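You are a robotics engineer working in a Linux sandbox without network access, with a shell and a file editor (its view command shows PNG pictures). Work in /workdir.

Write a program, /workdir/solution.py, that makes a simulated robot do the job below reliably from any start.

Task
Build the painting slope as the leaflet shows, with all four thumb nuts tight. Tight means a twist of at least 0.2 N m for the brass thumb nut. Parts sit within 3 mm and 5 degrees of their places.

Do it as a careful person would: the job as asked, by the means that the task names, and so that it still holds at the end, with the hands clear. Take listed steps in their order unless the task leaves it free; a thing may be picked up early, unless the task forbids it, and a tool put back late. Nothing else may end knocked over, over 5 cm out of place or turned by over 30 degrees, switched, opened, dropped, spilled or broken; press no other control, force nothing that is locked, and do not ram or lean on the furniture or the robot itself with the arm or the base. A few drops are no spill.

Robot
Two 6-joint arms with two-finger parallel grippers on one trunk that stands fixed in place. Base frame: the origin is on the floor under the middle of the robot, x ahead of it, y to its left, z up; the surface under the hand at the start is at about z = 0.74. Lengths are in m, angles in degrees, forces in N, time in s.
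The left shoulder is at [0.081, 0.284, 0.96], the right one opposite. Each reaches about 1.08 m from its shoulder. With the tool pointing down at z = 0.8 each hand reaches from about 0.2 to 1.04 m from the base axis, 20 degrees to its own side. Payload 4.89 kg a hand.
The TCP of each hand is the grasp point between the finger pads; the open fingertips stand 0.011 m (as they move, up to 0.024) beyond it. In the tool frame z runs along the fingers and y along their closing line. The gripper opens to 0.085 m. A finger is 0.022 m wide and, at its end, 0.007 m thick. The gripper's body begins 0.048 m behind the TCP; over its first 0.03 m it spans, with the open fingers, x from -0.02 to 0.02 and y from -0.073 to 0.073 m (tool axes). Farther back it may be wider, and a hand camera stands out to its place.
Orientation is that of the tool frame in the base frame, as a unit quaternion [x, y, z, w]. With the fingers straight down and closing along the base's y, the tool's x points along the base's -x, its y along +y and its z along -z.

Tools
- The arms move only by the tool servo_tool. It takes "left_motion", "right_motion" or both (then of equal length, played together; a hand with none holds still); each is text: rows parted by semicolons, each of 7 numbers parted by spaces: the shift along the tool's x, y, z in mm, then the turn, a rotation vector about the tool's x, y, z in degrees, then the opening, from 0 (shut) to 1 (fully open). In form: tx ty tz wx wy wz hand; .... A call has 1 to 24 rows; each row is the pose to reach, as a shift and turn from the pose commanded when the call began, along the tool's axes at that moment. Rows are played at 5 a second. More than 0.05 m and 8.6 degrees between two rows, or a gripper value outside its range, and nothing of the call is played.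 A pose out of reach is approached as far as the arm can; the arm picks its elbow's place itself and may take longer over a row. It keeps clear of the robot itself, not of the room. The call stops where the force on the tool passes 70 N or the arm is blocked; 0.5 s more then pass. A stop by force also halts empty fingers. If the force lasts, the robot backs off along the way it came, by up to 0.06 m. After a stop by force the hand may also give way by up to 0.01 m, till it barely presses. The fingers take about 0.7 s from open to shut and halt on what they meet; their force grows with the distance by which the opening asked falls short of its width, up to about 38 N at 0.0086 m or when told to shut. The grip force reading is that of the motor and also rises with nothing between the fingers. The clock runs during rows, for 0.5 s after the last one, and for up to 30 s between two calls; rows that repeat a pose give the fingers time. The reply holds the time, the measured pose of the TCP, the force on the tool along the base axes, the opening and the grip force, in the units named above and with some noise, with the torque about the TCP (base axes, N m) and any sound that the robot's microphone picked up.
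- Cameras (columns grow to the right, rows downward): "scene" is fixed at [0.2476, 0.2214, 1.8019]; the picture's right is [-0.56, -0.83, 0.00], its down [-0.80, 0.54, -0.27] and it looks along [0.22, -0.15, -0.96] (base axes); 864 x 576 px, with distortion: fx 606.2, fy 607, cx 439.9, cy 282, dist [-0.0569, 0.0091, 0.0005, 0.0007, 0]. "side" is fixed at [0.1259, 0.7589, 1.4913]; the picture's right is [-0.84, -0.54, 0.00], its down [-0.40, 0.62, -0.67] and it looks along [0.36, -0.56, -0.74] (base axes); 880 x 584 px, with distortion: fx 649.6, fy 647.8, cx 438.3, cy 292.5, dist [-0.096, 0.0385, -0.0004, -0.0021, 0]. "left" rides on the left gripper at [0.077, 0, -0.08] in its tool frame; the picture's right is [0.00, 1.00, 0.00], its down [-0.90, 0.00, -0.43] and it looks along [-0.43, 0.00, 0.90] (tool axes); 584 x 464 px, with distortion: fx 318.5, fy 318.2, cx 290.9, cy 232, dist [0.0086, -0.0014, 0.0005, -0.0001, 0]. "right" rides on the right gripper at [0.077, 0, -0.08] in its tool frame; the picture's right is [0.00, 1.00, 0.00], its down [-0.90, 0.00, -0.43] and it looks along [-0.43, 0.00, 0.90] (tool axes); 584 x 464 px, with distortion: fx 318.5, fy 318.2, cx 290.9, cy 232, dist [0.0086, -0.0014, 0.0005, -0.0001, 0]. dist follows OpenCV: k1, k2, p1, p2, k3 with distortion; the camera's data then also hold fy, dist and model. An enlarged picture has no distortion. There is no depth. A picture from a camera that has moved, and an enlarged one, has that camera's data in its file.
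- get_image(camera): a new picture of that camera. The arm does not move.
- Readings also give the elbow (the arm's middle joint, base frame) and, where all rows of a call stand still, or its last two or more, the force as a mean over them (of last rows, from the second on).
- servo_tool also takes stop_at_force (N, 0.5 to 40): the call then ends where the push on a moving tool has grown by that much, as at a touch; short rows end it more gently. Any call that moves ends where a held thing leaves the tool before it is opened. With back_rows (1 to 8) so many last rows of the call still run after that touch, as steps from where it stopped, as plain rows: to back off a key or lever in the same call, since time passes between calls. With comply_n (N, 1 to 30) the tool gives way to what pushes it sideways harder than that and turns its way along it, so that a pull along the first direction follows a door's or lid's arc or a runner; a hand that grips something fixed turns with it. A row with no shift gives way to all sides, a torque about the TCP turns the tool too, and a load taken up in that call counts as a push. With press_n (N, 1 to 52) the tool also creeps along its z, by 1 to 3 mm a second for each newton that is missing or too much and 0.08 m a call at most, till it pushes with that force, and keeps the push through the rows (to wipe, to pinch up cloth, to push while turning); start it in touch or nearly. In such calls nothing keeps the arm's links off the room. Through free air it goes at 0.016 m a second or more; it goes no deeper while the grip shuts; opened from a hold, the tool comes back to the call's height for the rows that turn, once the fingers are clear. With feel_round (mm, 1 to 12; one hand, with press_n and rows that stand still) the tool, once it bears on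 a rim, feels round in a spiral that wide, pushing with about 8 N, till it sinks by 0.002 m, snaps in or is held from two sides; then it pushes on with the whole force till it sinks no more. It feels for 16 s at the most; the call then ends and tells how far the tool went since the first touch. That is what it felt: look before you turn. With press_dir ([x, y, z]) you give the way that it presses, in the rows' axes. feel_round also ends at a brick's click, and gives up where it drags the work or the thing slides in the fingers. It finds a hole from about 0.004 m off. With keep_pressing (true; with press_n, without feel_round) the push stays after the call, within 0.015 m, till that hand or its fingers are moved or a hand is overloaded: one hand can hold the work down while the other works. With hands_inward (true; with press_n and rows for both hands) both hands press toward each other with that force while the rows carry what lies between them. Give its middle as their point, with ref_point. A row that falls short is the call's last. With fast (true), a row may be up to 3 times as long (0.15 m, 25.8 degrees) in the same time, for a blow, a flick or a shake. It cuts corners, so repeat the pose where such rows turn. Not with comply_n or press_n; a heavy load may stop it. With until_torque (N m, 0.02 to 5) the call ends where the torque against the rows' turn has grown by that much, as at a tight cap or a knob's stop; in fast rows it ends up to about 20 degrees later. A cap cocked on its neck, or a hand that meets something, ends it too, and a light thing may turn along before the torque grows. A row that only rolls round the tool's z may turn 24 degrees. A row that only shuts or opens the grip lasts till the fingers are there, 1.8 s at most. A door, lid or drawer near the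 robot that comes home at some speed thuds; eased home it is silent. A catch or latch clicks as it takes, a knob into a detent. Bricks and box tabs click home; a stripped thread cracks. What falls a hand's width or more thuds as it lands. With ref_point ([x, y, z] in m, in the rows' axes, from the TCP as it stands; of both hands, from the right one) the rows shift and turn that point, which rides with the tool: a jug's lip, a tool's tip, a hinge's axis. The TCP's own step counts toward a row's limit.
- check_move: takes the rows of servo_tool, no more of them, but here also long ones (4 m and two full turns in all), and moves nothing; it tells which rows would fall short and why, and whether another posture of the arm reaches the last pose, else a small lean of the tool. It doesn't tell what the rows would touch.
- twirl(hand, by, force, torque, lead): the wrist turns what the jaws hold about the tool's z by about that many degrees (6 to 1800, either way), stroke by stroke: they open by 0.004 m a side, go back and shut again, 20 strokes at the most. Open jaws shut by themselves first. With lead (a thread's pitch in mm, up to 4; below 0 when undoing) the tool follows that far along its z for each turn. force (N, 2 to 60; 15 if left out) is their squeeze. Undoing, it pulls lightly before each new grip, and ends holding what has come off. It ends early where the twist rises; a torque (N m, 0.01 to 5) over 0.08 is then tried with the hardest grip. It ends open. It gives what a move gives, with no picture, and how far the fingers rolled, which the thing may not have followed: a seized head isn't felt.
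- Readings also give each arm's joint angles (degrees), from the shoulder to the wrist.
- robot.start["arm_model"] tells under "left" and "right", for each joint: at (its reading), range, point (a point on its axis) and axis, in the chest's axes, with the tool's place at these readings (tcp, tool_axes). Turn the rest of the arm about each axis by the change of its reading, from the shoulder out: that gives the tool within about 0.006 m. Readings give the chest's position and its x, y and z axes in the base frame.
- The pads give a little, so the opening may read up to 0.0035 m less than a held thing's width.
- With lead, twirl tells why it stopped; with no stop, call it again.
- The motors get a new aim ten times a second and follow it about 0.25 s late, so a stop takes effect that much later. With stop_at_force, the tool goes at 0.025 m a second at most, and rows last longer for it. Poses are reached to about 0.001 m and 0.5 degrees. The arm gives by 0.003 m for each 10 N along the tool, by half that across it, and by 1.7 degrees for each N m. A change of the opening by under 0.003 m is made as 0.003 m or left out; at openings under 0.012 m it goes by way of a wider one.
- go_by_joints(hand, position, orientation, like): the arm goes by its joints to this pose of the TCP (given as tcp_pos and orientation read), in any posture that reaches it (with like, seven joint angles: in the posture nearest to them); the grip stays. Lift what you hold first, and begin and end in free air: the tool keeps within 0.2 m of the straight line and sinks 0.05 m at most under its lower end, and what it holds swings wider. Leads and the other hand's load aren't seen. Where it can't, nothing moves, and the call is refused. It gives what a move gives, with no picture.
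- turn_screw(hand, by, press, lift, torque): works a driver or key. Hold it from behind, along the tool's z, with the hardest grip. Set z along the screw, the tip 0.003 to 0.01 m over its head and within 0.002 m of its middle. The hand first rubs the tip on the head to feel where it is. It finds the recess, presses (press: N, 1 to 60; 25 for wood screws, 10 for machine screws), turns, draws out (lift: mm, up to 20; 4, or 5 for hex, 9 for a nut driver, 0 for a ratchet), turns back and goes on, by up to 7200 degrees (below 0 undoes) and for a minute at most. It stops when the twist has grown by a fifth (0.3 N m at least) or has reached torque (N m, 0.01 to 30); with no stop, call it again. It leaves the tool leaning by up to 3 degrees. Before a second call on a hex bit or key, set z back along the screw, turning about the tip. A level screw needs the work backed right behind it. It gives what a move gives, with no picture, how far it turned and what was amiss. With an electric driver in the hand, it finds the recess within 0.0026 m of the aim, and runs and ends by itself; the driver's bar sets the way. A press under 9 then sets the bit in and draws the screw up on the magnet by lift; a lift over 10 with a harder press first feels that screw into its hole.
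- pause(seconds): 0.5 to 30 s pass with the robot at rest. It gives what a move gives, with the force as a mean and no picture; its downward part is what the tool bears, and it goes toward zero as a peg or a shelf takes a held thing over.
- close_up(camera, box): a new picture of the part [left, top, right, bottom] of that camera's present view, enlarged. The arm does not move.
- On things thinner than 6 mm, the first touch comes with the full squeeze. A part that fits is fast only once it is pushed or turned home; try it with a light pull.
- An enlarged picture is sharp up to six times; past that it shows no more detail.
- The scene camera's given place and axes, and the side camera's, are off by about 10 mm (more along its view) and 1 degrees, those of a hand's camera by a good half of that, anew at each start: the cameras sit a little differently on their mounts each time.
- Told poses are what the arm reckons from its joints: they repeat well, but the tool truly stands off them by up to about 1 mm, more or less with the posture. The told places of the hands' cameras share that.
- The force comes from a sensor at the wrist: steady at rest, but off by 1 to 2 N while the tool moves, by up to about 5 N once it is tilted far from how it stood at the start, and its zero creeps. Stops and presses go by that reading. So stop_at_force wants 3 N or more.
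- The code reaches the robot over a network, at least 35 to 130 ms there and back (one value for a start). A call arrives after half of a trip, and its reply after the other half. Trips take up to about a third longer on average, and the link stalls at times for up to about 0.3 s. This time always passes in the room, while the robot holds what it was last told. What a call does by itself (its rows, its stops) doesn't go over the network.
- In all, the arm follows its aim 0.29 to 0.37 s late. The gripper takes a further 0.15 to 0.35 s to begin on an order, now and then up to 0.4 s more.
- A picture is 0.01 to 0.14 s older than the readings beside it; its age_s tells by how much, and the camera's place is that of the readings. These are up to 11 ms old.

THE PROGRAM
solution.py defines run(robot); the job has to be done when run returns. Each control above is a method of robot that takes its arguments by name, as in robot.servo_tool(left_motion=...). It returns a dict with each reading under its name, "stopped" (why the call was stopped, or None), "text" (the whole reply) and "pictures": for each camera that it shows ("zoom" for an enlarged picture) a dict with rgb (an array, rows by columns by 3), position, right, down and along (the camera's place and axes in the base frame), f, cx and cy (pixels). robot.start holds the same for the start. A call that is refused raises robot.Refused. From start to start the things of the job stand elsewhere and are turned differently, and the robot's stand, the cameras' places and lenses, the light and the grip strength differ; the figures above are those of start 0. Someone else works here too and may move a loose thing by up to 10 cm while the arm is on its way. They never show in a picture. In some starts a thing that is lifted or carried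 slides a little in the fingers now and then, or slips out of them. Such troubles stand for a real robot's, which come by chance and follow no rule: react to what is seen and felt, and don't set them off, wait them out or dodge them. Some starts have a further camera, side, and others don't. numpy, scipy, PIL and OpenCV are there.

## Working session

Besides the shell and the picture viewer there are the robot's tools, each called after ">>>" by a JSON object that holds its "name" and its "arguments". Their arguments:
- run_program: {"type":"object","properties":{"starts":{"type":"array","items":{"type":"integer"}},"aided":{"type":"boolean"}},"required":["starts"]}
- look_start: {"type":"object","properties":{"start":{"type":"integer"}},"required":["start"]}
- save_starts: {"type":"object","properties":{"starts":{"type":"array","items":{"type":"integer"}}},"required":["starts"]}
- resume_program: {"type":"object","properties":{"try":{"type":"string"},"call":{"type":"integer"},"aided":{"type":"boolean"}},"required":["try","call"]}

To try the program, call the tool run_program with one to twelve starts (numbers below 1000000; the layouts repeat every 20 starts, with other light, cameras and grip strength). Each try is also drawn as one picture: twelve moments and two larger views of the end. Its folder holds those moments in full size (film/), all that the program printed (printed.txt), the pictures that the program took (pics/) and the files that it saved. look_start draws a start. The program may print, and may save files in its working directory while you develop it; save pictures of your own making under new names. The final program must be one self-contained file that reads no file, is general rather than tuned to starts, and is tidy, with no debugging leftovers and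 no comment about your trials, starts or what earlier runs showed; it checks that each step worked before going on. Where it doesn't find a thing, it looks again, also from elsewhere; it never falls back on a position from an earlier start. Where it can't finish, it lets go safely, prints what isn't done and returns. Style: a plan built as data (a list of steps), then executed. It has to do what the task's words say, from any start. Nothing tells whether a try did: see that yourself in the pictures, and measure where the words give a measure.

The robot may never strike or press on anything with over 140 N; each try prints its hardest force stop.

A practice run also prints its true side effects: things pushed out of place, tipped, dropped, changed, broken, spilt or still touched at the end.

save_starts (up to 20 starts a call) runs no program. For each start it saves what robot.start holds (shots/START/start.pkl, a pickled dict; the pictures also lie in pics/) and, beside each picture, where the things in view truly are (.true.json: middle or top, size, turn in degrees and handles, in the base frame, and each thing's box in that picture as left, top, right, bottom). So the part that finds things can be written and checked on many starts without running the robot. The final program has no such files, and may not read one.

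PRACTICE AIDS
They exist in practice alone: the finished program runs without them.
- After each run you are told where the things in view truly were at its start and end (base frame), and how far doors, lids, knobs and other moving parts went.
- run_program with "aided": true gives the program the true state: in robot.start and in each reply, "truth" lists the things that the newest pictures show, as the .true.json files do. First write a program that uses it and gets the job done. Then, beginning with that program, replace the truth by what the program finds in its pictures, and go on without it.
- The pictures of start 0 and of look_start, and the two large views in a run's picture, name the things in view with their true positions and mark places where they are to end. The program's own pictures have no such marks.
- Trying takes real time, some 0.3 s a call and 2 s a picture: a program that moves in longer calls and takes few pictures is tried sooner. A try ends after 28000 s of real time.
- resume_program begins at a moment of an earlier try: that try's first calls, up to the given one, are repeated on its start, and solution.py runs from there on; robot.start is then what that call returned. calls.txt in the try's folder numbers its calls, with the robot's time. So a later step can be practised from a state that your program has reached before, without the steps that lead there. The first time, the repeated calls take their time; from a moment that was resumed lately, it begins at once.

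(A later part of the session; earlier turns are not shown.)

```bash
cd /workdir; cat src/d_find.py
```

```text
from c_hand import *  # build: drop


# ---------------------------------------------------------------- finding things

TABLE = 740.0
GRID_CORNER, GRID_STEP, GRID_SIZE = np.array([250, -600, TABLE]), np.array([2.5, 2.5, 4]), (320, 520, 32)
MATERIALS = ("beech", "walnut", "brass", "table", "paper")


def ramp(values, zero, one):
    return np.clip((values - zero) / (one - zero), 0, 1)


def materials(rgb):
    """How much each pixel looks like each of MATERIALS; colours are taken against the grey ones."""
    red, green, blue = np.moveaxis(np.log(rgb + 8), -1, 0)
    tones = np.dstack([red - green, green - blue, green]) - (-0.05, -0.05, 4.85)
    grey = (abs(tones) < (0.12, 0.15, 0.4)).all(axis=-1)
    red, yellow, light = np.moveaxis(tones - (np.median(tones[grey], axis=0) if grey.any() else 0), -1, 0)
    hue = red / np.sqrt(np.maximum(yellow, 0.02))
    golden = ramp(yellow, 0.13, 0.2) * ramp(red, -0.04, 0.01)
    return np.dstack([golden * ramp(hue, 0.6, 0.52) * ramp(light, -0.8, -0.45),
                      ramp(red, 0.05, 0.11) * ramp(hue, 0.5, 0.56),
                      golden * ramp(hue, 0.38, 0.31),
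                      ramp(red - yellow, -0.1, -0.2) * ramp(red, 0, -0.05),
                      ramp(light, 0.05, 0.2) * ramp(red + yellow, 0.02, 0.08) * ramp(yellow, 0.2, 0.14)])


def top_view(view):
    """The picture laid on the table's plane at twice the grid's fineness: weight, edges, materials."""
    cells = np.moveaxis(np.mgrid[:2 * GRID_SIZE[0], :2 * GRID_SIZE[1], :1][..., 0], 0, -1)
    points = GRID_CORNER + cells * GRID_STEP / 2
    pixels = view.project(points.reshape(-1, 3)).reshape(*points.shape[:2], 2).astype(np.float32)
    seen = view.sees(points[::4, ::4].reshape(-1, 3), []).reshape(points[::4, ::4].shape[:2])
    seen = cv2.erode(np.kron(seen, np.ones((4, 4), np.float32)), np.ones((9, 9)))
    stuff = cv2.remap(materials(view.smooth).astype(np.float32), pixels, None, cv2.INTER_LINEAR)
    tones = np.dstack([np.log(view.colours(pixels) + 20), 0.3 * stuff[..., MATERIALS.index("table")]])
    slope = (np.gradient(tones, axis=0) + 1j * np.gradient(tones, axis=1)) ** 2
    edge = -slope.sum(axis=-1) / (abs(slope).sum(axis=-1) + 0.06 ** 2)
    layers = np.dstack([np.ones_like(seen), edge.real, edge.imag, stuff]).astype(np.float32)
    return cv2.GaussianBlur(layers * seen[..., None], (0, 0), 1.0)


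class Pattern:
    """What shows from above of a shape that rests in one way: level edges, and points inside it."""

    def __init__(self, shape, material, roll=0, highest=105):
        self.shape, self.material, self.highest = shape, MATERIALS.index(material), TABLE + highest
        turned = spin(X, roll) @ shift(*-shape.middle)
        self.rest = shift(z=-apply(turned, shape.corners)[:, 2].min()) @ turned
        eye = apply(inv(self.rest), (0, 0, 5000))
        points, tangents, _ = shape.edges_from(eye)
        shown = ~shape.hides(eye, points, grow=-0.02)
        points, tangents = apply(self.rest, points), tangents @ self.rest[:3, :3].T
        shown &= (abs(tangents[:, 2]) < 0.5) & (points[:, 2] < 110)
        shown[shown] = [points[i, 2] > points[shown][near, 2].max() - 1 for i, near in zip(
            np.flatnonzero(shown), cKDTree(points[shown, :2]).query_ball_point(points[shown, :2], 1))]
        random = np.random.default_rng(0)
        some = random.permutation(np.flatnonzero(shown))[:80]
        self.points, self.directions = points[some], (unit(tangents[some, :2]) @ (1, 1j)) ** 2
        inner = random.uniform(shape.corners.min(axis=0), shape.corners.max(axis=0), (20000, 3))
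        depth = -shape.clearance(inner)
        inner = apply(self.rest, inner[(depth > 1.5) & (depth < 5)])
        self.inner = inner[inner[:, 2] < 110][:40]


class Survey:
    """Overview pictures, stacked into a grid: at its true height a thing shows alike in all of them."""

    def __init__(self, views, seed=0):
        self.views, self.random = views, np.random.default_rng(seed)
        self.edges = np.zeros(GRID_SIZE, np.complex64)
        self.stuff = np.zeros((*GRID_SIZE, len(MATERIALS)), np.uint8)
        tops = [top_view(view) for view in views]
        for level in range(GRID_SIZE[2]):
            total = 0
            for view, top in zip(views, tops):
                x, y, z = (view.pose[:3, 3] - GRID_CORNER) / GRID_STEP
                scale = z / (z - level)
                warp = 2 * np.array([[scale, 0, y * (1 - scale)], [0, scale, x * (1 - scale)]])
                total = total + cv2.warpAffine(top, warp, GRID_SIZE[1::-1],
                                               flags=cv2.INTER_LINEAR | cv2.WARP_INVERSE_MAP)
            mean = total / np.maximum(total[..., :1], 1)
            self.edges[:, :, level] = mean[..., 1] + 1j * mean[..., 2]
            self.stuff[1:-1, 1:-1, level] = 255 * np.clip(mean[1:-1, 1:-1, 3:], 0, 1)

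    @staticmethod
    def cells(points, places):
        """The cells of the points at each place; a place is x, y, z, heading and rise."""
        x, y, z, turn, rise = places.T[..., None]
        flat = (points[..., :2] @ (1, 1j)) * np.exp(1j * np.radians(turn))
        moved = x + flat.real, y + flat.imag, z + points[..., 2] + np.radians(rise) * points[..., 0]
        return tuple(np.clip(((values - corner) / step + 0.5).astype(int), 0, size - 1)
                     for values, corner, step, size in zip(moved, GRID_CORNER, GRID_STEP, GRID_SIZE))

    def filled(self, points, material, places):
        return self.stuff[..., material][self.cells(points, places)].mean(axis=1) / 255

    def score(self, pattern, places):
        expected = pattern.directions * np.exp(2j * np.radians(places[:, 3:4]))
        edges = (self.edges[self.cells(pattern.points, places)] * expected.conj()).real.mean(axis=1)
        usual = 1 - 0.15 * ramp(places[:, 2], TABLE + 10, TABLE + 20) - 0.1 * ramp(abs(places[:, 4]), 0, 4)
        return self.filled(pattern.inner, pattern.material, places) * (edges + 0.1) * usual

    def search(self, pattern, count):
        """The places where the pattern fits best, by random draws that then climb."""
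        random = self.random
        far = GRID_CORNER + GRID_STEP * GRID_SIZE
        places = random.uniform((*GRID_CORNER, 0, 0), (*far[:2], TABLE + 12, 360, 0), (400000, 5))
        places[::3, 2] = random.uniform(TABLE, pattern.highest, len(places[::3]))
        for some in (1, 6):
            points = random.choice(pattern.inner, (len(places), some))
            places = places[self.filled(points, pattern.material, places) > 0.3]
        size = abs(pattern.points[:, :2]).max()
        for keep, rounds, step in ((400, 2, 6), (150, 4, 5), (60, 8, 4), (2 * count, 12, 3)):
            places = self.best(pattern, places, keep, 60 / step)
            for _ in range(rounds):
                moves = random.normal(size=(len(places), 20, 5)) * (size / 15, 1, 1, np.degrees(1 / size), 0.4)
                moves *= step * random.choice((0, 0, 0.3, 1), moves.shape)
                flat = (moves[..., :2] @ (1, 1j)) * np.exp(1j * np.radians(places[:, 3:4]))
                moves[..., 0], moves[..., 1], moves[:, 0] = flat.real, flat.imag, 0
                tries = places[:, None] + moves
                tries[..., 2] = np.clip(tries[..., 2], TABLE - 3, pattern.highest)
                scores = self.score(pattern, tries.reshape(-1, 5)).reshape(len(places), 20)
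                places = tries[np.arange(len(places)), scores.argmax(axis=1)]
        return self.best(pattern, places, count, 14)

    def best(self, pattern, places, count, apart_by):
        places = places[np.argsort(-self.score(pattern, places))][:20 * count]
        tree, taken, kept = cKDTree(places[:, :2]), np.zeros(len(places), bool), []
        for index, place in enumerate(places):
            if not taken[index] and len(kept) < count:
                kept.append(index)
                taken[tree.query_ball_point(place[:2], apart_by)] = True
        return places[kept]

    def carve(self, thing):
        """Takes a thing that has been found out of the grid."""
        cells = (thing.surface - GRID_CORNER) / GRID_STEP
        low, high = np.clip([cells.min(axis=0) - 2, cells.max(axis=0) + 3], 0, GRID_SIZE).astype(int)
        cells = np.mgrid[low[0]:high[0], low[1]:high[1], low[2]:high[2]].reshape(3, -1)
        inside = thing.clearance(GRID_CORNER + cells.T * GRID_STEP) < 2
        self.stuff[tuple(cells[:, inside])] = 0

    def favour(self, mat):
        """Lets the floor and the neighbouring table count for less than the mat's surroundings."""
        cells = np.moveaxis(np.mgrid[:GRID_SIZE[0], :GRID_SIZE[1], :1], 0, -1)[:, :, 0]
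        local = apply(inv(mat.pose), GRID_CORNER + cells * GRID_STEP)
        self.stuff[(local[..., 0] < -220) | (local[..., 1] < -540)] //= 2

    def clutter(self):
        """Points on low wooden things that have not been carved out, such as the parts' holders."""
        wood = self.stuff[:, :, 4, :2].max(axis=-1) > 215
        return GRID_CORNER + np.c_[np.argwhere(wood), np.full(wood.sum(), 4)] * GRID_STEP

    def sightings(self, patterns, count):
        """Rough things, the likeliest first; what is carved out meanwhile no longer counts."""
        found = [(pattern, place[None]) for pattern in patterns for place in self.search(pattern, count)]
        while found:
            scores = [self.score(*sighting)[0] for sighting in found]
            pattern, ((*position, turn, rise),) = found.pop(np.argmax(scores))
            if max(scores) > 0.08:
                yield Thing(pattern.shape, shift(*position) @ spin(Z, turn) @ spin(Y, -rise) @ pattern.rest)


LEAFLET_PATTERN = Pattern(LEAFLET, "paper", highest=3)
MAT_PATTERN = Pattern(MAT, "table", highest=3)
MAT_PATTERN.inner = MAT_PATTERN.points * (1.08, 1.04, 0)      # it is known by the bare table round it
BASE_PATTERN = Pattern(BASE, "beech", highest=12)
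FAMILIES = {                     # parts that look alike from afar, and the ways that they rest
    (CHEEK,): [Pattern(CHEEK, "beech", roll, highest=40) for roll in (0, 90, -90)],
    (SLAT,): [Pattern(SLAT, "beech", roll) for roll in (0, 90)],
    (TIE, RAIL, LEDGE): [Pattern(RAIL, "walnut"), Pattern(LEDGE, "walnut"),
                         *(Pattern(TIE, "walnut", roll) for roll in (0, 90))],
    (NUT,): [Pattern(NUT, "brass", roll) for roll in (0, 90)],
}
SURE, LIKELY = 0.7, 0.45         # merits of a fit


def family_of(shape):
    return next(family for family in FAMILIES if shape in family)


def postures(rough, shape, fine):
    """Turns in which a part may lie that was seen roughly; fine adds more that lean on something."""
    if shape is CHEEK:
        return [rough.pose, rough.pose @ spin(Z, 180)]
    if shape is NUT:
        leaning = [(turn, lean) for turn in range(0, 360, 60) for lean in (90, 35, 145)[:1 + 2 * fine]]
        leaning += [(turn, 90) for turn in range(30, 360, 60)] * fine
        return [spin(Z, turn) @ spin(X, lean) for turn, lean in [(0, 0), (0, 180)] + leaning]
    along = rough.pose[:3, 0]
    level = frame(along, np.cross(along, np.cross(Z, along)))
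    leans = (0, 15, -15, 30, -30, 45) if fine else (0, 25, -25)
    return [level @ spin(X, roll + lean) for lean in leans for roll in range(0, 360 if shape is TIE else 180, 90)]


def ground(mat, points, margin=0.0):
    """The height of the mat or the bare table under the points."""
    local = apply(inv(mat.pose), points)
    return np.where((abs(local[..., :2]) < MAT.corners.max(axis=0)[:2] + margin).all(axis=-1), TABLE + 9, TABLE)


def recognise(rough, shapes, views, blockers, mat, fine=False):
    """Which of the shapes lies about where the rough thing does, and how; with a merit up to 1."""
    def afloat(thing):
        return min(abs((thing.surface[:, 2] - ground(mat, thing.surface, -2)).min()), 12)

    guesses = [rough] * (rough.shape in shapes)
    for turns in itertools.zip_longest(*(postures(rough, shape, fine) for shape in shapes)):
        for guess in (Thing(shape, turn) for shape, turn in zip(shapes, turns) if turn is not None):
            lift = rough.surface[:, 2].max() - guess.surface[:, 2].max()
            guesses.append(Thing(guess.shape, shift(*(rough.middle - guess.middle)[:2], lift) @ guess.pose))
    results = []
    for guess in guesses:
        spread = {NUT: (2, 2, 2, 10, 10, 1), CHEEK: (3, 2, 3, 2, 1.5, 1)}.get(guess.shape, (2.5, 2, 2, 5, 1.5, 1))
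        found = fit(guess.shape, guess.pose, views, spread, blockers)
        thing = Thing(guess.shape, found.pose)
        merit = found.score * (0.8 + 0.2 * found.marks) - 0.01 * max(afloat(thing) - 2, 0)
        note('   ', guess.shape.name, angle(found.pose[:3, 2], Z), found.score, found.marks, found.count, afloat(thing), merit) if DEBUG else 0
        results.append((thing, merit))
        if guess.shape is not NUT and merit > 0.85:
            break
    return max(results, key=lambda result: result[1])


def best_views(thing, views, blockers, count=3):
    """The views that show the most of the thing."""
    def worth(view):
        return view.sees(thing.surface[::3], blockers).mean() / norm(view.pose[:3, 3] - thing.middle)
    return sorted(views, key=worth)[-count:]


def find_parts(survey, wanted, blockers, mat):
    """The likeliest thing for each shape in wanted, as far as the survey shows any."""
    parts = []
    for family, patterns in FAMILIES.items():
        shapes = [shape for shape in wanted if shape in family]
        found = []
        for rough in itertools.islice(survey.sightings(patterns, len(shapes) + 8), len(shapes) + 6 if shapes else 0):
            others = [*blockers, *parts, *(thing for thing, _ in found)]
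            thing, merit = recognise(rough, list(dict.fromkeys(shapes)), best_views(rough, survey.views, others), others, mat)
            note('  cand', thing.shape.name, thing.middle, angle(thing.pose[:3, 2], Z), merit) if DEBUG else 0
            if merit > LIKELY:
                survey.carve(thing)
                found.append((thing, merit))
            if sum(merit > SURE for _, merit in found) == len(shapes):
                break
        parts += [thing for thing, _ in sorted(found, key=lambda result: -result[1])[:len(shapes)]]
    return parts


def fit_mount(base, views):
    """Corrects how the views' camera sits on its hand, together with the base that they show."""
    camera, tries = views[0].camera, []
    level = shift(*base.pose[:2, 3], TABLE + 27) @ spin(Z, heading(base.pose[:3, 0]))
    for start in np.r_[np.zeros((1, 3)), 6 * np.eye(3), -6 * np.eye(3)]:
        camera.mount = shift(*start)
        found = fit(BASE, level, views, (5, 5, 2, 0.7, 0.7, 1), mount_spread=(4, 4, 6, 0.5, 0.5, 0.5))
        found = fit(BASE, found.pose, views, (2, 2, 2, 0.5, 0.5, 0.5), mount_spread=(2, 2, 2, 0.3, 0.3, 0.3))
        tries.append((found, camera.mount))
        if found.score > 0.9:
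            break
    found, camera.mount = max(tries, key=lambda result: result[0].score)
    return found


def find_fixture(survey, pattern, spread, blockers=()):
    """The base, the mat or the leaflet, its x axis away from the robot; with the fit's score."""
    found = []
    for rough in itertools.islice(survey.sightings([pattern], 8), 3):
        result = fit(rough.shape, rough.pose, survey.views, spread, blockers)
        found.append((result.score, Thing(rough.shape, result.pose)))
    score, thing = max(found, key=lambda pair: pair[0], default=(0, None))
    if thing and thing.pose[0, 0] < 0:
        thing.pose = thing.pose @ shift(*thing.shape.middle) @ spin(Z, 180) @ shift(*-thing.shape.middle)
    return thing, score
DEBUG = 0  # build: drop
np.set_printoptions(precision=2, suppress=True, linewidth=170)  # build: drop
def note(*a): print(*(round(float(x), 2) if isinstance(x, (float, np.floating)) else x for x in a))  # build: drop
```

```bash
cd /workdir; cat src/e_plan.py; cat dev/main.py dev/rec.py
```

```text
from d_find import *  # build: drop


# ---------------------------------------------------------------- the plan

@dataclass(eq=False)
class Step:
    name: str
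    shape: Shape
    seat: np.ndarray         # where the part ends, in the base's frame
    entry: float             # how far above its seat it first meets its counterpart
    let_go: float = 0.0      # how far above its seat the fingers have to leave it


ACROSS = spin(Z, 90)
RAIL_TOPS = {-STUD_X: LOW_SEAT + 24, STUD_X: cheek_height(STUD_X) + 12}

PLAN = [
    *(Step(f"cheek {n}", CHEEK, shift(y=y), TENON_LENGTH) for n, y in enumerate((SPAN, -SPAN), 1)),
    Step("tie bar", TIE, shift(NOTCH_X, 0, NOTCH_FLOOR) @ ACROSS, 30),
    *(Step(f"slat {n}", SLAT, shift(x, 0, cheek_height(x)) @ spin(Y, -SLOPE) @ shift(z=4.5) @ ACROSS,
           PEG_LENGTH, let_go=0 if n == 1 else 4.3) for n, x in enumerate(PEG_XS[::-1], 1)),
    Step("thin rail", RAIL, shift(STUD_X, 0, RAIL_TOPS[STUD_X] - 6) @ ACROSS, 24.5),
    Step("thick ledge", LEDGE, shift(-STUD_X, 0, RAIL_TOPS[-STUD_X] - 12) @ ACROSS, 36.5),
    *(Step(f"thumb nut {n}", NUT, shift(x, y, RAIL_TOPS[x] + 9), 12.5)
      for n, (x, y) in enumerate(itertools.product((-STUD_X, STUD_X), (-SPAN, SPAN)), 1)),
]
NUT_TORQUE = 0.35                # N m, safely over the 0.2 that counts as tight


# ---------------------------------------------------------------- ways to hold a part

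@dataclass
class Hold:
    tool: np.ndarray         # in the part's frame
    width: float             # of the part between the fingers
    cost: float
    final: bool = False      # whether the part can be set in from it


GRIPS = {                        # from above: width, height of the fingertips, places along the part
    CHEEK: (14, 9, (20, 0, 40)), TIE: (10, -4, (-28, -10, -45, 10, 30)), NUT: (26, -4, (0,)),
    SLAT: (20, 0.5, (-10, -35, 15, 40)), RAIL: (24, 0.5, (-10, -35, 15, 40)), LEDGE: (24, 0, (-10, -35, 15, 40)),
}
REGRASP_COST = 600


def final_holds(shape):
    width, tips, places = GRIPS[shape]
    for (rank, place), flip in itertools.product(enumerate(places), (0, 180) if shape is CHEEK else (0,)):
        yield Hold(shift(place, 0, tips + fingertip(width)) @ spin(Z, flip) @ DOWN, width, 100 * rank, True)


def side_holds(shape):
    """Holds across a long part from all round it, for one that lies on its side or leans."""
    places = PEG_XS[:3] - 2 if shape is CHEEK else (0, 25, -25, 50, -50)
    for place, face, slant in itertools.product(places, range(0, 360, 90), (0, 10, -10, 20, -20)):
        roll = spin(X, face + slant)
        section = apply(inv(roll), shape.surface[abs(shape.surface[:, 0] - place) < 11])
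        (_, left, low), (_, right, high) = section.min(axis=0), section.max(axis=0)
        if right - left < 60:
            for rank, depth in enumerate(np.minimum(high - low, 16) * np.array([0.85, 0.7, 0.55])):
                tool = roll @ shift(place, (left + right) / 2, high - depth + fingertip(right - left))
                for flip in (0, 180):
                    yield Hold(tool @ spin(Z, flip) @ DOWN, right - left,
                               REGRASP_COST + abs(place) + 10 * abs(slant) + 60 * rank)


def leaning_holds():
    """Holds across a nut's wheel at a slant to its axis, for one that is not upright."""
    for lean, aside, depth in itertools.product(range(-165, 180, 15), (0, 5, -5), (4, 1.5)):
        yield Hold(spin(Y, lean) @ shift(aside, 0, fingertip(26) - depth) @ DOWN, 26,
                   REGRASP_COST + 8 * abs(lean) + 8 * abs(aside) - 20 * depth)


@functools.cache
def holds(shape):
    spare = [Hold(turn @ hold.tool, hold.width, hold.cost) for hold in leaning_holds()
             for turn in symmetries(NUT)] if shape is NUT else list(side_holds(shape))
    return [Hold(turn @ hold.tool, hold.width, hold.cost, True)
            for hold in final_holds(shape) for turn in symmetries(shape)] + spare


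def tilt(tool):
    return angle(tool[:3, 2], -Z)


def gripper(tool, gap):
    return Thing(hand_shape(round(gap)), tool)


def misfit(step, pose_in_base):
    """The twist from the step's seat to a part, leaving out turns that change nothing."""
    if step.shape is NUT:
        local = inv(step.seat) @ pose_in_base
        return np.r_[local[:3, 3], angle(local[:3, 2], Z), 0, 0]
    return min((to_twist(inv(step.seat) @ pose_in_base @ turn) for turn in symmetries(step.shape)),
               key=lambda twist: norm(twist[3:]))


# ---------------------------------------------------------------- the table

def distance(a, b, far=40.0):
    """How near two things come to each other, up to far."""
    least = far
    surfaces = a.surface, b.surface
    for points, other, box in ((surfaces[0], b, surfaces[1]), (surfaces[1], a, surfaces[0])):
        near = points[((points > box.min(axis=0) - far) & (points < box.max(axis=0) + far)).all(axis=1)]
        if len(near):
            least = min(least, other.clearance(near).min())
    return least


class Scene:
    """What is known of the things on the table. The work is the base with all that is built on it."""

    def __init__(self):
        self.work = self.mat = self.leaflet = None
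        self.done, self.loose = [], []
        self.clutter = np.zeros((0, 3))

    def things(self, but=None):
        return [thing for thing in (self.work, self.leaflet, *self.loose) if thing and thing is not but]

    def set_done(self, steps):
        self.done, self.work.shape = steps, base_shape()
        for step in steps:
            self.work.shape.add(step.shape, step.seat)

    def seat(self, step):
        return self.work.pose @ step.seat

    def misfit(self, step, part_pose):
        return misfit(step, inv(self.work.pose) @ part_pose)

    def height(self, movers):
        """How far the lowest of the movers is above the mat or the table."""
        points = np.concatenate([mover.surface for mover in movers])
        return (points[:, 2] - (ground(self.mat, points, 1) if self.mat else TABLE)).min()

    def clear(self, movers, margin, but=None, more=()):
        return all(distance(mover, thing) > margin for thing in (*self.things(but), *more) for mover in movers)

    def cluttered(self, mover, margin):
        near = self.clutter[norm(self.clutter - mover.pose[:3, 3], axis=1) < 140]
        return len(near) > 0 and (mover.clearance(near) < margin).sum() > 2

    def find_fixtures(self, survey):
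        """Finds the work, the mat and the leaflet; returns whether the work is there."""
        self.leaflet = find_fixture(survey, LEAFLET_PATTERN, (10, 15, 1, 0.1, 0.1, 2))[0] or self.leaflet
        self.mat = find_fixture(survey, MAT_PATTERN, (2, 2, 2, 0.1, 0.1, 0.3))[0] or self.mat
        base, score = find_fixture(survey, BASE_PATTERN, (3, 3, 4, 1, 1, 1))
        if not self.done:
            self.work = Thing(base_shape(), base.pose) if score > 0.3 else None
            return bool(self.work and self.mat)
        guesses = [self.work.pose] + ([base.pose, base.pose @ spin(Z, 180)] if base else [])
        found = max((fit(self.work.shape, guess, survey.views, (3, 3, 2, 0.5, 0.5, 1)) for guess in guesses),
                    key=lambda result: result.score)
        note("work found", found.score, to_twist(inv(self.work.pose) @ found.pose))  # build: drop
        if found.score > 0.4:
            self.work.pose = found.pose
        return found.score > 0.4

    def find_parts(self, survey):
        """Checks that what was built is still there, and finds all the other parts."""
        def stays(step):
            found = fit(step.shape, self.seat(step), survey.views, (1, 1, 1, 1, 0.5, 0.5), [self.work])
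            note("  stays", step.name, found.score, found.count)  # build: drop
            return found.count < 60 or found.score > 0.4

        self.set_done([step for step in self.done if stays(step)])
        survey.favour(self.mat)
        self.loose = []
        for thing in self.things():
            survey.carve(thing)
        wanted = [step.shape for step in PLAN if step not in self.done]
        self.loose = find_parts(survey, wanted, self.things(), self.mat)
        self.clutter = survey.clutter()
        for thing in self.loose: note("  loose", thing.shape.name, thing.middle, angle(thing.pose[:3, 2], Z))  # build: drop
# dev driver: checkpoints between steps, resume
import sys,os,pickle,json,traceback,io,time,shutil
os.environ['OMP_NUM_THREADS']=os.environ['OPENBLAS_NUM_THREADS']='1'
sys.path[:0]=['/workdir/dev','/workdir/src']
import f_build as B
from rec import Rec
import cv2; cv2.setNumThreads(1)
SH={k:getattr(B,k) for k in('BASE','CHEEK','TIE','SLAT','RAIL','LEDGE','NUT','MAT','LEAFLET')}
SH.update({s.name+'#':s for s in B.PLAN}); ID={id(v):k for k,v in SH.items()}
class Pk(pickle.Pickler):
    def persistent_id(s,o):
        if isinstance(o,Rec): return 'robot'
        return ID.get(id(o))
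def loadck(f,robot=None):
    class U(pickle.Unpickler):
        def persistent_load(s,p): return robot if p=='robot' else SH[p]
    return U(open(f,'rb')).load()
class Stop(BaseException): pass
def main(robot,resume=None,last=99,hook=None):
    real=sys.stdout; sys.stdout=open('out.txt','w',buffering=1)
    robot=Rec(robot); t0=time.time()
    if resume:
        b,lost,n0=loadck('/workdir/runs/'+resume,robot); robot.n=n0
    else: b=B.Builder(robot)
    def checkpoint(b,step,lost):
        k=B.PLAN.index(step)
        Pk(open('ck%d.pkl'%robot.n,'wb')).dump((b,lost,robot.n))
        print('==',k,step.name,'call',robot.n,'lost' if lost else '','real %.0f cpu %.0f'%(time.time()-t0,time.process_time())); robot.name=step.name
        if k>last: raise Stop
        if hook: hook(b,step,lost)
    B.checkpoint=checkpoint
    try:
        undone=B.build(b); print('UNDONE',[s.name for s in undone])
        for h in b.hands: b.park(h)
    except Stop: pass
    except Exception: traceback.print_exc(file=sys.stdout)
    sys.stdout.flush(); sys.stdout=real
    print(' | '.join(l.strip() for l in open('out.txt') if (': ' in l and 'in place' not in l and not l.startswith(('twirl','down'))) or 'UNDONE' in l)[-600:])
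# recording wrapper: keeps every picture with the gap, logs calls
import pickle, time, numpy as np
class Rec:
    def __init__(s,robot):
        s.robot=robot; s.start=robot.start; s.Refused=robot.Refused; s.last=robot.start; s.n=0; s.log=[]; s.name=''; s.truth=robot.start.get('truth'); s.f=open('calls.log','w'); s.t0=time.time()
    def __getattr__(s,k):
        fn=getattr(s.robot,k)
        def call(**kw):
            t=time.time(); r=fn(**kw); s.n+=1
            if 'left_tcp_pos' in r: s.last=r
            if r.get('truth'): s.truth=r['truth']
            for c,p in r['pictures'].items():
                cam=kw.get('camera'); q={a:b for a,b in p.items() if a!='rgb'}
                q.update(n=s.n,cam=cam,name=s.name,file='pics/%03d_%s.png'%(s.n,c),gap=s.last.get(str(cam)+'_finger_gap',0)*1000,truth=r.get('truth'))
                s.log.append(q); s.save()
            o={a:b for a,b in kw.items() if 'motion' not in a}
            side=[a[:-7] for a in kw if 'motion' in a] or ([kw['hand']] if 'hand' in kw else [])
            msg='%d %.0fs(%.1f) %s %s %s'%(s.n,time.time()-s.t0,time.time()-t,k,side,o)
            for h in side:
                if h+'_tcp_pos' in r: msg+=' p%s F%s T%s g%.1f'%(np.round(np.array(r[h+'_tcp_pos'])*1000,1).tolist(),r[h+'_ft_force'],r[h+'_torque'],r[h+'_finger_gap']*1000)
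            if r.get('stopped'): msg+=' STOP '+str(r['stopped'])
            extra=[l for l in r['text'].split('\n') if not l.startswith(('left_','right_','chest','time_s','stopped')) and 'joints allow' not in l and k not in('get_image','close_up')]
            s.f.write(msg+' '+' | '.join(extra)+'\n'); s.f.flush()
            return r
        return call
    def save(s): pickle.dump(s.log,open('log.pkl','wb'))
def load(run):
    from PIL import Image
    log=pickle.load(open(run+'/log.pkl','rb'))
    import glob,os
    fs=sorted((f for f in glob.glob(run+'/pics/*.png') if not os.path.basename(f).startswith('000_')),key=lambda f:int(os.path.basename(f).split('_')[0]))
    for q,f in zip(log,fs): q['file']='pics/'+os.path.basename(f)
    class P(dict):
        def __missing__(d,k):
            if k=='rgb': return np.array(Image.open(run+'/'+d['file']).convert('RGB'))
            raise KeyError(k)
    return [P(q) for q in log]
```

```bash
cd /workdir; cat src/f_build.py
```

```text
from e_plan import *  # build: drop


# ---------------------------------------------------------------- building

@dataclass
class Grasp:
    cost: float
    hand: Hand
    hold: Hold
    opening: float = 0.0


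class Builder:
    def __init__(self, robot):
        self.robot = robot
        self.hands = [Hand(robot, side) for side in ("right", "left")]
        self.scene = Scene()
        self.surveys = 0
        self.calibrated = False
        self.tried = []           # tool poses at which parts have been taken, so as to vary them

    # ------------------------------------------------------------ getting about

    def movers(self, hand, tool):
        load = [Thing(hand.load.shape, tool @ hand.load.pose)] if hand.load else []
        return [gripper(tool, hand.gap if hand.load else hand.opening * FULL_GAP), *load]

    def passable(self, hand, tool, more=()):
        movers = self.movers(hand, tool)
        return hand.reaches(tool, -15) and self.scene.height(movers) > 45 and self.scene.clear(movers, 15, more=more)

    def travel(self, hand, target, more=()):
        """Up, across and down, no higher than it takes to clear everything."""
        for height in np.arange(max(hand.aim[2, 3], target[2, 3]), 1250, 20):
            start, end = (shift(z=height - tool[2, 3]) @ tool for tool in (hand.aim, target))
            middle = (start[:3, 3] + end[:3, 3]) / 2
            for turning_place in (None, start[:3, 3], end[:3, 3], (500, middle[1], height), (500, 0, height)):
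                route = [start, end]
                if turning_place is not None:
                    route[1:1] = [pose(tool[:3, :3], turning_place) for tool in (start, end)]
                if all(self.passable(hand, tool, more) for a, b in zip(route, route[1:])
                       for tool in (a, *between(a, b, 25, 10))):
                    return hand.fly(*route, target)
        raise Setback(f"the {hand.side} arm has no free way")

    def park(self, hand):
        home = tool_at((350, 700 * hand.sign, 1050))
        if apart(hand.aim, home)[0] > 20:
            self.travel(hand, home)

    def use(self, hand):
        self.park(self.other(hand))

    def other(self, hand):
        return next(other for other in self.hands if other is not hand)

    # ------------------------------------------------------------ looking

    def survey(self):
        """Looks over the whole table, each time from somewhat other places."""
        aside = (50, 10, 90)[self.surveys % 3]
        views = {hand: [] for hand in self.hands}
        for hand in self.hands:
            self.use(hand)
            hand.opening = 1.0
            for x, y in ((480, 330), (690, 330), (660, 60), (480, 60)):
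                self.travel(hand, tool_at((x, y * hand.sign + aside, 1100), 0, 15))
                views[hand].append(hand.look())
        self.surveys += 1
        survey = Survey(sum(views.values(), []), self.surveys)
        if not self.scene.find_fixtures(survey):
            raise Setback("the base is not in sight")
        if not self.calibrated:
            for hand in self.hands[::-1]:
                self.calibrate(hand, views[hand])
            self.calibrated = True
            survey = Survey(survey.views, self.surveys)
            self.scene.find_fixtures(survey)
        self.scene.find_parts(survey)

    def calibrate(self, hand, views):
        """Looks at the base from all sides, which tells how the camera truly sits on the hand."""
        self.use(hand)
        work = self.scene.work
        for x, y, away, yaw, lean in ((0, 0, 290, -80, -15), (0, 0, 270, -80, 15), (-40, -110, 300, 0, 10),
                                      (0, 0, 270, 0, 15), (-30, 0, 290, 0, -10), (-40, 110, 300, 0, 10),
                                      (0, 0, 270, 80, 15), (0, 0, 290, 80, -15)):
            tools = (tool_viewing(work.pose[:3, 3] + (x - nearer, y + nearer * hand.sign / 2, 0), away, yaw, lean)
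                     for nearer in (0, 40, 80))
            tool = next((tool for tool in tools if hand.reaches(tool) and self.passable(hand, tool)), None)
            if tool is not None:
                self.travel(hand, tool)
                views = views + [hand.look()]
        found = fit_mount(work, views)
        note("calibrated", hand.side, len(views), found.score, to_twist(hand.camera.mount), to_twist(found.pose))  # build: drop
        if found.score < 0.8:
            raise Setback("the pictures of the base do not agree")
        work.pose = found.pose

    def look_closely(self, hand, thing):
        """Two pictures of a thing, from its left and its right."""
        self.use(hand)
        hand.opening = 1.0
        along = 0 if thing.shape is NUT else (heading(thing.pose[:3, 0]) + 90) % 180 - 90
        above = np.r_[thing.middle[:2], thing.surface[:, 2].max() + 15 - 40 * (thing.shape is CHEEK)]
        turns = sorted((0, 180), key=lambda turn: abs((along + turn - yaw_of(hand.aim) + 180) % 360 - 180)
                       + 2 * abs((along + turn + 180) % 360 - 180))
        for turn, back, sides in itertools.product((*turns, 90, -90), (30, 80, -20), ((-70, 70), (-120, 10), (-10, 120))):
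            tools = [tool_at(above, along + turn) @ shift(back, side, -130) for side in sides]
            if all(hand.reaches(tool) and self.passable(hand, tool) for tool in tools):
                views = []
                for tool in sorted(tools, key=lambda tool: apart(hand.aim, tool)[0]):
                    self.travel(hand, tool)
                    views.append(hand.look())
                return views
        raise Setback(f"the {hand.side} camera cannot get near the {thing.shape.name}")

    def inspect(self, hand, thing):
        """Makes sure which part a loose thing is and how it lies; returns the pictures."""
        views = self.look_closely(hand, thing)
        shapes = [shape for shape in family_of(thing.shape)
                  if any(step.shape is shape and step not in self.scene.done for step in PLAN)]
        found, merit = recognise(thing, shapes, views, self.scene.things(thing), self.scene.mat, fine=True)
        note("inspected", hand.side, found.shape.name, merit, found.middle, found.middle - thing.middle, angle(found.pose[:3, 2], Z))  # build: drop
        if merit < 0.55:
            raise Setback(f"the {thing.shape.name} is no longer where it was seen")
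        thing.shape, thing.pose = found.shape, found.pose
        return views

    # ------------------------------------------------------------ taking a part

    def effort(self, hand, tool):
        return abs(yaw_of(tool)) + 0.3 * norm(tool[:2, 3] - hand.shoulder[:2]) + tilt(tool)

    def best_seat(self, hand, step, held):
        """The effort and the turn with which the hand can set in a part that it holds so; else None."""
        options = []
        for turn in symmetries(step.shape):
            tool = self.scene.seat(step) @ turn @ inv(held)
            swings = (-45, 0, 45) if step.shape is NUT else (0,)
            if tilt(tool) < 35 and all(hand.reaches(shift(z=rise) @ tool @ spin(Z, swing), 5)
                                       for rise in (0, 80) for swing in swings):
                options.append((self.effort(hand, tool @ spin(Z, swings[-1])), turn))
        return min(options, key=lambda option: option[0], default=None)

    def best_grasp(self, thing, step):
        """The easiest way to take the thing without touching anything else, or None."""
        grasps, endings = [], {}
        for hold in holds(thing.shape):
            tool = thing.pose @ hold.tool
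            if tilt(tool) > (50 if thing.shape is NUT else 35) or abs(tool[2, 1]) > (0.35 if thing.shape is NUT else 1):
                continue
            for hand in self.hands:
                if hand.reaches(tool, 5) and hand.reaches(shift(z=60) @ tool, 5):
                    key = hand, hold.cost, hold.tool[0, 0] > 0 and thing.shape is CHEEK
                    if hold.final and thing.shape is step.shape and key not in endings:
                        endings[key] = self.best_seat(hand, step, inv(hold.tool))
                    ending = endings.get(key) if hold.final else None
                    repeats = sum(np.all(np.less(apart(tool, earlier), 8)) for earlier in self.tried)
                    grasps.append(Grasp(hold.cost + self.effort(hand, tool) + 250 * repeats
                                        + (ending[0] if ending else 400), hand, hold))
        best = None
        for grasp in sorted(grasps, key=lambda grasp: grasp.cost):
            if best and best.cost < grasp.cost:
                break
            tool, width = thing.pose @ grasp.hold.tool, grasp.hold.width
            for spare, margin, penalty in ((12, 3, 0), (6, 1, 150)):
                movers = [gripper(tool, width)] + [gripper(tool @ shift(z=-back), width + spare) for back in (0, 15, 35)]
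                if self.scene.height(movers) > margin / 4 and self.scene.clear(movers, margin, thing):
                    cost = grasp.cost + penalty + 300 * self.scene.cluttered(movers[1], margin)
                    if not best or cost < best.cost:
                        best = Grasp(cost, grasp.hand, grasp.hold, width + spare)
        return best

    def choose(self, step):
        """The loose thing to take for this step and a grasp: first of all one that lies on the work."""
        options = []
        for thing in self.scene.loose:
            grasp = thing.shape in family_of(step.shape) and self.best_grasp(thing, step)
            if grasp:
                in_the_way = thing.middle[2] > TABLE + 27 and distance(thing, self.scene.work) < 3
                options.append(((thing.shape is not step.shape, thing.doubted, not in_the_way, grasp.cost), thing, grasp))
        if not options:
            raise Setback(f"no {step.shape.name} is in sight and in reach")
        return min(options, key=lambda option: option[0])[1:]

    def take(self, grasp, thing, views, more=()):
        """Closes the fingers on the thing after a last look from just above it."""
        hand, hold = grasp.hand, grasp.hold
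        hand.opening = grasp.opening / FULL_GAP
        self.travel(hand, thing.pose @ hold.tool @ shift(z=-35 - 25 * bool(more)), more)
        view, blockers = hand.look(), [*self.scene.things(thing), *more]
        found = fit(thing.shape, thing.pose, [*views, view], (1, 1, 1, 1, 0.5, 0.5) if views else (2, 2, 2, 2, 1, 1), blockers)
        last = fit(thing.shape, found.pose, [view], (0.5, 0.5, 0.5, 0.5, 0.3, 0.3), blockers)
        note("again", found.score, last.score, to_twist(inv(thing.pose) @ found.pose))  # build: drop
        if last.score < 0.45:
            raise Setback(f"the {thing.shape.name} is no longer where it was seen")
        thing.pose, target = found.pose, found.pose @ hold.tool
        self.tried.append(target)
        hand.fly(target @ shift(z=-22))
        if hand.go(target, stop_at_force=6):
            if apart(hand.pose, target)[0] > 3:
                raise Setback(f"the fingers met something beside the {thing.shape.name}")
            hand.fly(hand.aim @ shift(z=-1.5))
        hand.grip(0)
        note("gap", hand.gap, hold.width, hand.force)  # build: drop
        if not hold.width - 6 < hand.gap < hold.width + 3:
            raise Setback(f"the fingers missed the {thing.shape.name}")
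        hand.load = Thing(thing.shape, inv(hand.pose) @ thing.pose)

    def pick_up(self, grasp, thing, views):
        hand = grasp.hand
        self.take(grasp, thing, views)
        self.scene.loose.remove(thing)
        way = -hand.aim[:3, 2] if tilt(hand.aim) < 20 else Z
        if hand.go(shift(*25 * way) @ hand.aim, stop_at_force=12):
            self.release(hand)
            raise Setback(f"the {thing.shape.name} did not come up")
        self.measure_load(hand, hand.look())

    def measure_load(self, hand, view):
        """Finds how the part sits in the fingers now, for it may have slid."""
        load = hand.load
        if hand.gap < 4:
            raise Setback(f"the {load.shape.name} has slipped out")
        slides = [np.eye(4)] + [shift(z=20 + down) @ spin(axis, turn) @ shift(z=-20) for down in (0, 5)
                                for axis, turn in ((Y, 0), (Y, 8), (Y, -8), (X, 15), (X, -15), (Y, 20), (Y, -20))]
        best = Fit(hand.pose @ load.pose)
        for slide in slides:
            spread = (2, 2, 2, 3, 3, 0.5) if load.shape is NUT else (3, 1, 2, 1.5, 3, 0.5)
            found = fit(load.shape, hand.pose @ slide @ load.pose, [view], spread)
            best = found if found.score > best.score + 0.03 else best
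            if best.score > 0.75:
                break
        note("held", best.score, best.marks, to_twist(inv(hand.pose @ load.pose) @ best.pose), hand.gap)  # build: drop
        if best.score < 0.45:
            raise Setback(f"the {load.shape.name} sits oddly in the fingers")
        load.pose = inv(hand.pose) @ best.pose

    def release(self, hand, back=30):
        hand.grip(hand.gap + 8)
        hand.load = None
        hand.fly(hand.aim @ shift(z=-back))

    def fetch(self, step):
        """Returns a hand that holds the step's part so that it can be set in."""
        for _ in range(6):
            thing, grasp = self.choose(step)
            views, looked = None, []
            while grasp and grasp.hand not in looked:
                looked.append(grasp.hand)
                views = self.inspect(grasp.hand, thing)
                grasp = thing.shape is step.shape and self.best_grasp(thing, step)
            if not grasp:
                thing.doubted += 1
                continue
            hand = grasp.hand
            note("grasp", hand.side, grasp.cost, grasp.hold.final, grasp.opening, to_twist(grasp.hold.tool @ DOWN), yaw_of(thing.pose @ grasp.hold.tool))  # build: drop
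            self.pick_up(grasp, thing, views if hand is looked[-1] else self.inspect(hand, thing))
            if grasp.hold.final and self.best_seat(hand, step, hand.load.pose):
                return hand
            if self.hand_over(hand, step):
                return self.other(hand)
            self.lay_down(hand)
        raise Setback(f"no {step.shape.name} could be taken the right way")

    # ------------------------------------------------------------ changing the hold

    def hand_over(self, giver, step):
        """Passes a long part that was taken from its side to the other hand, which takes its top."""
        taker, given, options = self.other(giver), inv(giver.load.pose), []
        for hold in holds(step.shape):
            ending = (hold.final and abs(hold.tool[0, 3] - given[0, 3]) > 47
                      and 55 < angle(hold.tool[:3, 2], given[:3, 2]) < 115
                      and self.best_seat(taker, step, inv(hold.tool)))
            for turn in range(0, 360, 20) if ending else ():
                upright = inv(frame(X, -(hold.tool[:3, 2] + given[:3, 2]) * (0, 1, 1)))
                part = shift(self.scene.mat.pose[0, 3] - 50, 0, 900) @ spin(Z, turn) @ upright
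                tools = {giver: part @ given, taker: part @ hold.tool}
                if all(hand.reaches(tool, 10) and hand.reaches(tool @ shift(z=-80), 10) and tool[1, 2] * hand.sign < -0.4
                       and self.passable(hand, tool) for hand, tool in tools.items()):
                    options.append((hold.cost + ending[0] + sum(abs(yaw_of(tool)) for tool in tools.values()),
                                    tools[giver], hold))
        if not options:
            return False
        _, tool, hold = min(options, key=lambda option: option[0])
        self.travel(giver, tool)
        self.measure_load(giver, giver.look())
        fingers, part = self.movers(giver, giver.pose)
        self.take(Grasp(0, taker, hold, hold.width + 14), part, [], [fingers, part])
        giver.opening = (giver.gap + 16) / FULL_GAP
        giver.grip(giver.gap + 16)
        giver.load = None
        giver.fly(giver.aim @ shift(z=-80))
        self.park(giver)
        self.measure_load(taker, taker.look())
        return True

    def lay_down(self, hand):
        """Puts the load on a free place of the mat, as nearly upright as the hold allows."""
        shape, scene = hand.load.shape, self.scene
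        held = max((hand.load.pose @ turn for turn in symmetries(shape)), key=lambda held: -held[2, 2])
        if shape is NUT:
            held = held @ spin(Z, heading(inv(held)[:3, 2]) + 90)
        back = -inv(held)[:3, 2]
        roll = np.degrees(np.arctan2(back[1], back[2]))
        options = []
        for swing, turn in itertools.product((50, 35), range(0, 360, 45)):
            lying = spin(Z, turn) @ spin(X, np.sign(roll) * max(abs(roll) - swing, 0))
            low = min(Thing(shape, lying).surface[:, 2].min(), gripper(lying @ inv(held), hand.gap + 8).surface[:, 2].min())
            drop = Thing(shape, lying).surface[:, 2].min() - low
            for x, y in itertools.product(range(-150, 151, 20), range(-360, 361, 20)):
                part = shift(*apply(scene.mat.pose, (x, y, 0))[:2], TABLE + 10.5 - low) @ lying
                tool = part @ inv(held)
                cost = abs(yaw_of(tool)) + norm(part[:2, 3] - (500, 50)) / 2 + 40 * drop + 2 * (50 - swing)
                options.append((cost, part, tool))
        for _, part, tool in sorted(options, key=lambda option: option[0]):
            movers = Thing(shape, part), gripper(tool, hand.gap + 12)
            if (hand.reaches(tool, 10) and (ground(scene.mat, movers[0].surface, -12) > TABLE).all()
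                    and scene.clear(movers, 18) and not any(scene.cluttered(mover, 10) for mover in movers)):
                self.travel(hand, shift(z=25) @ tool)
                if hand.go(tool, stop_at_force=5):
                    hand.fly(shift(z=1.5) @ hand.aim)
                self.release(hand)
                scene.loose.append(Thing(shape, shift(z=TABLE + 9 - movers[0].surface[:, 2].min()) @ part))
                return
        raise Setback(f"there is no free place for the {shape.name}")

    # ------------------------------------------------------------ setting in

    def line_up(self, hand, seat, height, spread):
        """Measures load and work in one picture; returns the twist from above the seat to the load."""
        view, work = hand.look(), self.scene.work
        self.measure_load(hand, view)
        carried = Thing(hand.load.shape, hand.pose @ hand.load.pose)
        found = fit(work.shape, work.pose, [view], spread, [carried, *self.scene.things(work)])
        note("work", found.score, found.marks, to_twist(inv(work.pose) @ found.pose))  # build: drop
        if found.score < 0.45:
            raise Setback("the base is no longer where it was seen")
        work.pose = found.pose
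        off = to_twist(inv(work.pose @ seat @ shift(z=height)) @ carried.pose)
        note("off", off)  # build: drop
        return off

    def set_in(self, hand, step):
        """Lines the load up over its seat and lowers it till it bears; lifts it again if it is not in."""
        def tool(height):
            return self.scene.work.pose @ seat @ shift(z=height) @ inv(hand.load.pose)

        seat = step.seat @ self.best_seat(hand, step, hand.load.pose)[1]
        hover = step.entry + 4
        self.travel(hand, tool(hover + 20))
        self.line_up(hand, seat, hover + 20, (3, 3, 1.5, 0.3, 0.3, 0.7))
        for attempt in range(3):
            for again in range(3):
                hand.fly(*[tool(hover + 4) @ spin(X + Y + Z, 1)] * bool(again), tool(hover))
                off = self.line_up(hand, seat, hover, (1, 1, 0.5, 0.1, 0.1, 0.3))
                if norm(off[:2]) < 0.7 and (step.shape is NUT or abs(off[5]) < 0.25) and norm(off[3:5]) < 2:
                    break
            if step.shape is NUT:
                stopped = hand.go(tool(5), step=5, stop_at_force=4)
            else:
                stopped = hand.go(tool(step.let_go or -1), step=5, stop_at_force=8)
            left = self.scene.misfit(step, hand.pose @ hand.load.pose)[2]
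            note("down", stopped, self.scene.misfit(step, hand.pose @ hand.load.pose), hand.force)  # build: drop
            if hand.gap < 4:
                raise Setback(f"the {step.shape.name} has slipped out")
            if left < self.engaged(step):
                return
            hand.fly(hand.aim @ shift(z=left - hover))
        raise Setback(f"the {step.shape.name} does not go in")

    @staticmethod
    def engaged(step):
        """Below this height over its seat a part is guided by its counterpart."""
        return {TIE: 9, NUT: 9.5}.get(step.shape, step.entry - 2.2)

    def tighten(self, hand, step):
        """Turns the nut down its stud till the twist has risen; returns whether it did."""
        for _ in range(6):
            if not hand.load:
                held = inv(next(final_holds(NUT)).tool)
                ending = self.best_seat(hand, step, held)
                if not ending:
                    raise Setback(f"the {hand.side} hand does not reach the nut")
                tool = self.scene.seat(step) @ ending[1] @ shift(z=1.5) @ inv(held)
                hand.opening = 38 / FULL_GAP
                if apart(hand.aim, tool)[0] > 20:
                    self.travel(hand, tool @ shift(z=-30))
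                hand.fly(tool)
            reply = hand.read(self.robot.twirl(hand=hand.side, by=1800, force=15, torque=NUT_TORQUE, lead=1))
            hand.lose_aim()
            hand.load = None
            note("twirl", reply["stopped"], to_twist(inv(self.scene.seat(step)) @ hand.pose @ DOWN), hand.gap)  # build: drop
            if reply["stopped"]:
                break
        self.release(hand)
        return "rose to the torque" in (reply["stopped"] or "")

    def measure_seated(self, hand, step):
        """The part at the step's seat as it truly stands, or None if it is not there."""
        work = self.scene.work
        expected = Thing(step.shape, self.scene.seat(step))
        views = self.look_closely(hand, expected)
        others = [thing for thing in self.scene.things(work) if norm(thing.middle - expected.middle) > 15]
        work.pose = fit(work.shape, work.pose, views, (2, 2, 1, 0.3, 0.3, 0.7), [expected, *others]).pose
        best = Fit(expected.pose)
        for rise in np.arange(0, step.entry + 3, 4):
            found = fit(step.shape, self.scene.seat(step) @ shift(z=rise), views,
                        (0.7, 0.7, 2, 1.5, 1.5, 0.5), [work, *others])
            best = found if found.score > best.score + 0.03 else best
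            if best.score > 0.8:
                break
        note("seated", best.score, best.marks, self.scene.misfit(step, best.pose))  # build: drop
        return Thing(step.shape, best.pose) if best.score > 0.55 else None

    def press_home(self, hand, step, part):
        """Pushes a part that hangs on its pegs, studs or slots down with the shut fingertips."""
        lean = self.scene.misfit(step, part.pose)[4]
        place = NOTCH_X if step.shape is CHEEK else -50 * np.sign(lean) * (abs(lean) > 0.5)
        top = cheek_height(place) + 8 if step.shape is CHEEK else step.shape.corners[:, 2].max()
        tools = [self.scene.seat(step) @ shift(place, 0, top + fingertip(0) - 1) @ spin(Z, flip) @ DOWN for flip in (0, 180)]
        tool = min(tools, key=lambda tool: abs(yaw_of(tool)))
        hand.opening = 0.0
        self.travel(hand, tool @ shift(z=-step.entry - 15))
        hand.go(tool, step=5, stop_at_force=12)
        hand.fly(hand.aim @ shift(z=-30))

    def finish(self, hand, step):
        """Makes the part at the step's seat fast and checks it there; returns whether it is right."""
        if step.shape is NUT:
            if not self.tighten(hand, step):
                return False
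        elif hand.load:
            self.release(hand)
        for pressed in (False, True):
            part = self.measure_seated(hand, step)
            if not part:
                return False
            off = self.scene.misfit(step, part.pose)
            if norm(off[:2]) > 2:
                return False
            if off[2] + SPAN * np.radians(abs(off[4])) < 1.6 and norm(off[3:]) < 4:
                self.scene.loose = [thing for thing in self.scene.loose if norm(thing.middle - part.middle) > 15]
                self.scene.set_done([*self.scene.done, step])
                return True
            if pressed or step.shape is NUT:
                return False
            self.press_home(hand, step, part)

    def do(self, step):
        for thing in self.scene.loose:
            off = self.scene.misfit(step, thing.pose) if thing.shape is step.shape else np.full(6, 99)
            if norm(off[:2]) < 4 and off[2] < step.entry and norm(off[3:]) < 15:
                held = inv(next(final_holds(step.shape)).tool)
                hand = min(self.hands, key=lambda hand: (self.best_seat(hand, step, held) or [np.inf])[0])
                self.use(hand)
                if self.finish(hand, step):
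                    return
        hand = self.fetch(step)
        self.set_in(hand, step)
        if not self.finish(hand, step):
            raise Setback(f"the {step.name} is not right in its place")

    # ------------------------------------------------------------ setbacks

    def free_hands(self):
        """Lays down what a hand still holds and lifts both hands clear."""
        for hand in sorted(self.hands, key=lambda hand: bool(hand.load)):
            hand.rest()
            if hand.load and hand.gap > 4:
                hand.go(shift(z=40) @ hand.aim, stop_at_force=15)
                self.use(hand)
                self.lay_down(hand)
            elif hand.pose[2, 3] < 950:
                self.release(hand, 60)
            hand.load = None


MOST_SETBACKS = 7                # in a row


def build(builder):
    """Does the steps in their order; after a setback it looks over the table and goes on from there."""
    setbacks, lost = 0, not builder.calibrated
    while steps := [step for step in PLAN if step not in builder.scene.done]:
        checkpoint(builder, steps[0], lost)  # build: drop
        try:
            if lost:
                builder.free_hands()
                builder.survey()
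                lost = False
                continue
            builder.do(steps[0])
            print(f"{steps[0].name}: in place")
            setbacks = 0
        except (Setback, builder.robot.Refused) as setback:
            print(f"{steps[0].name}: {setback}")
            setbacks, lost = setbacks + 1, True
            if setbacks > MOST_SETBACKS:
                break
    return steps


def run(robot):
    builder = Builder(robot)
    undone = build(builder)
    for hand in builder.hands:
        builder.park(hand)
    print("Not done: " + ", ".join(step.name for step in undone) if undone else "The painting slope is built.")
def checkpoint(*a): pass  # build: drop
```

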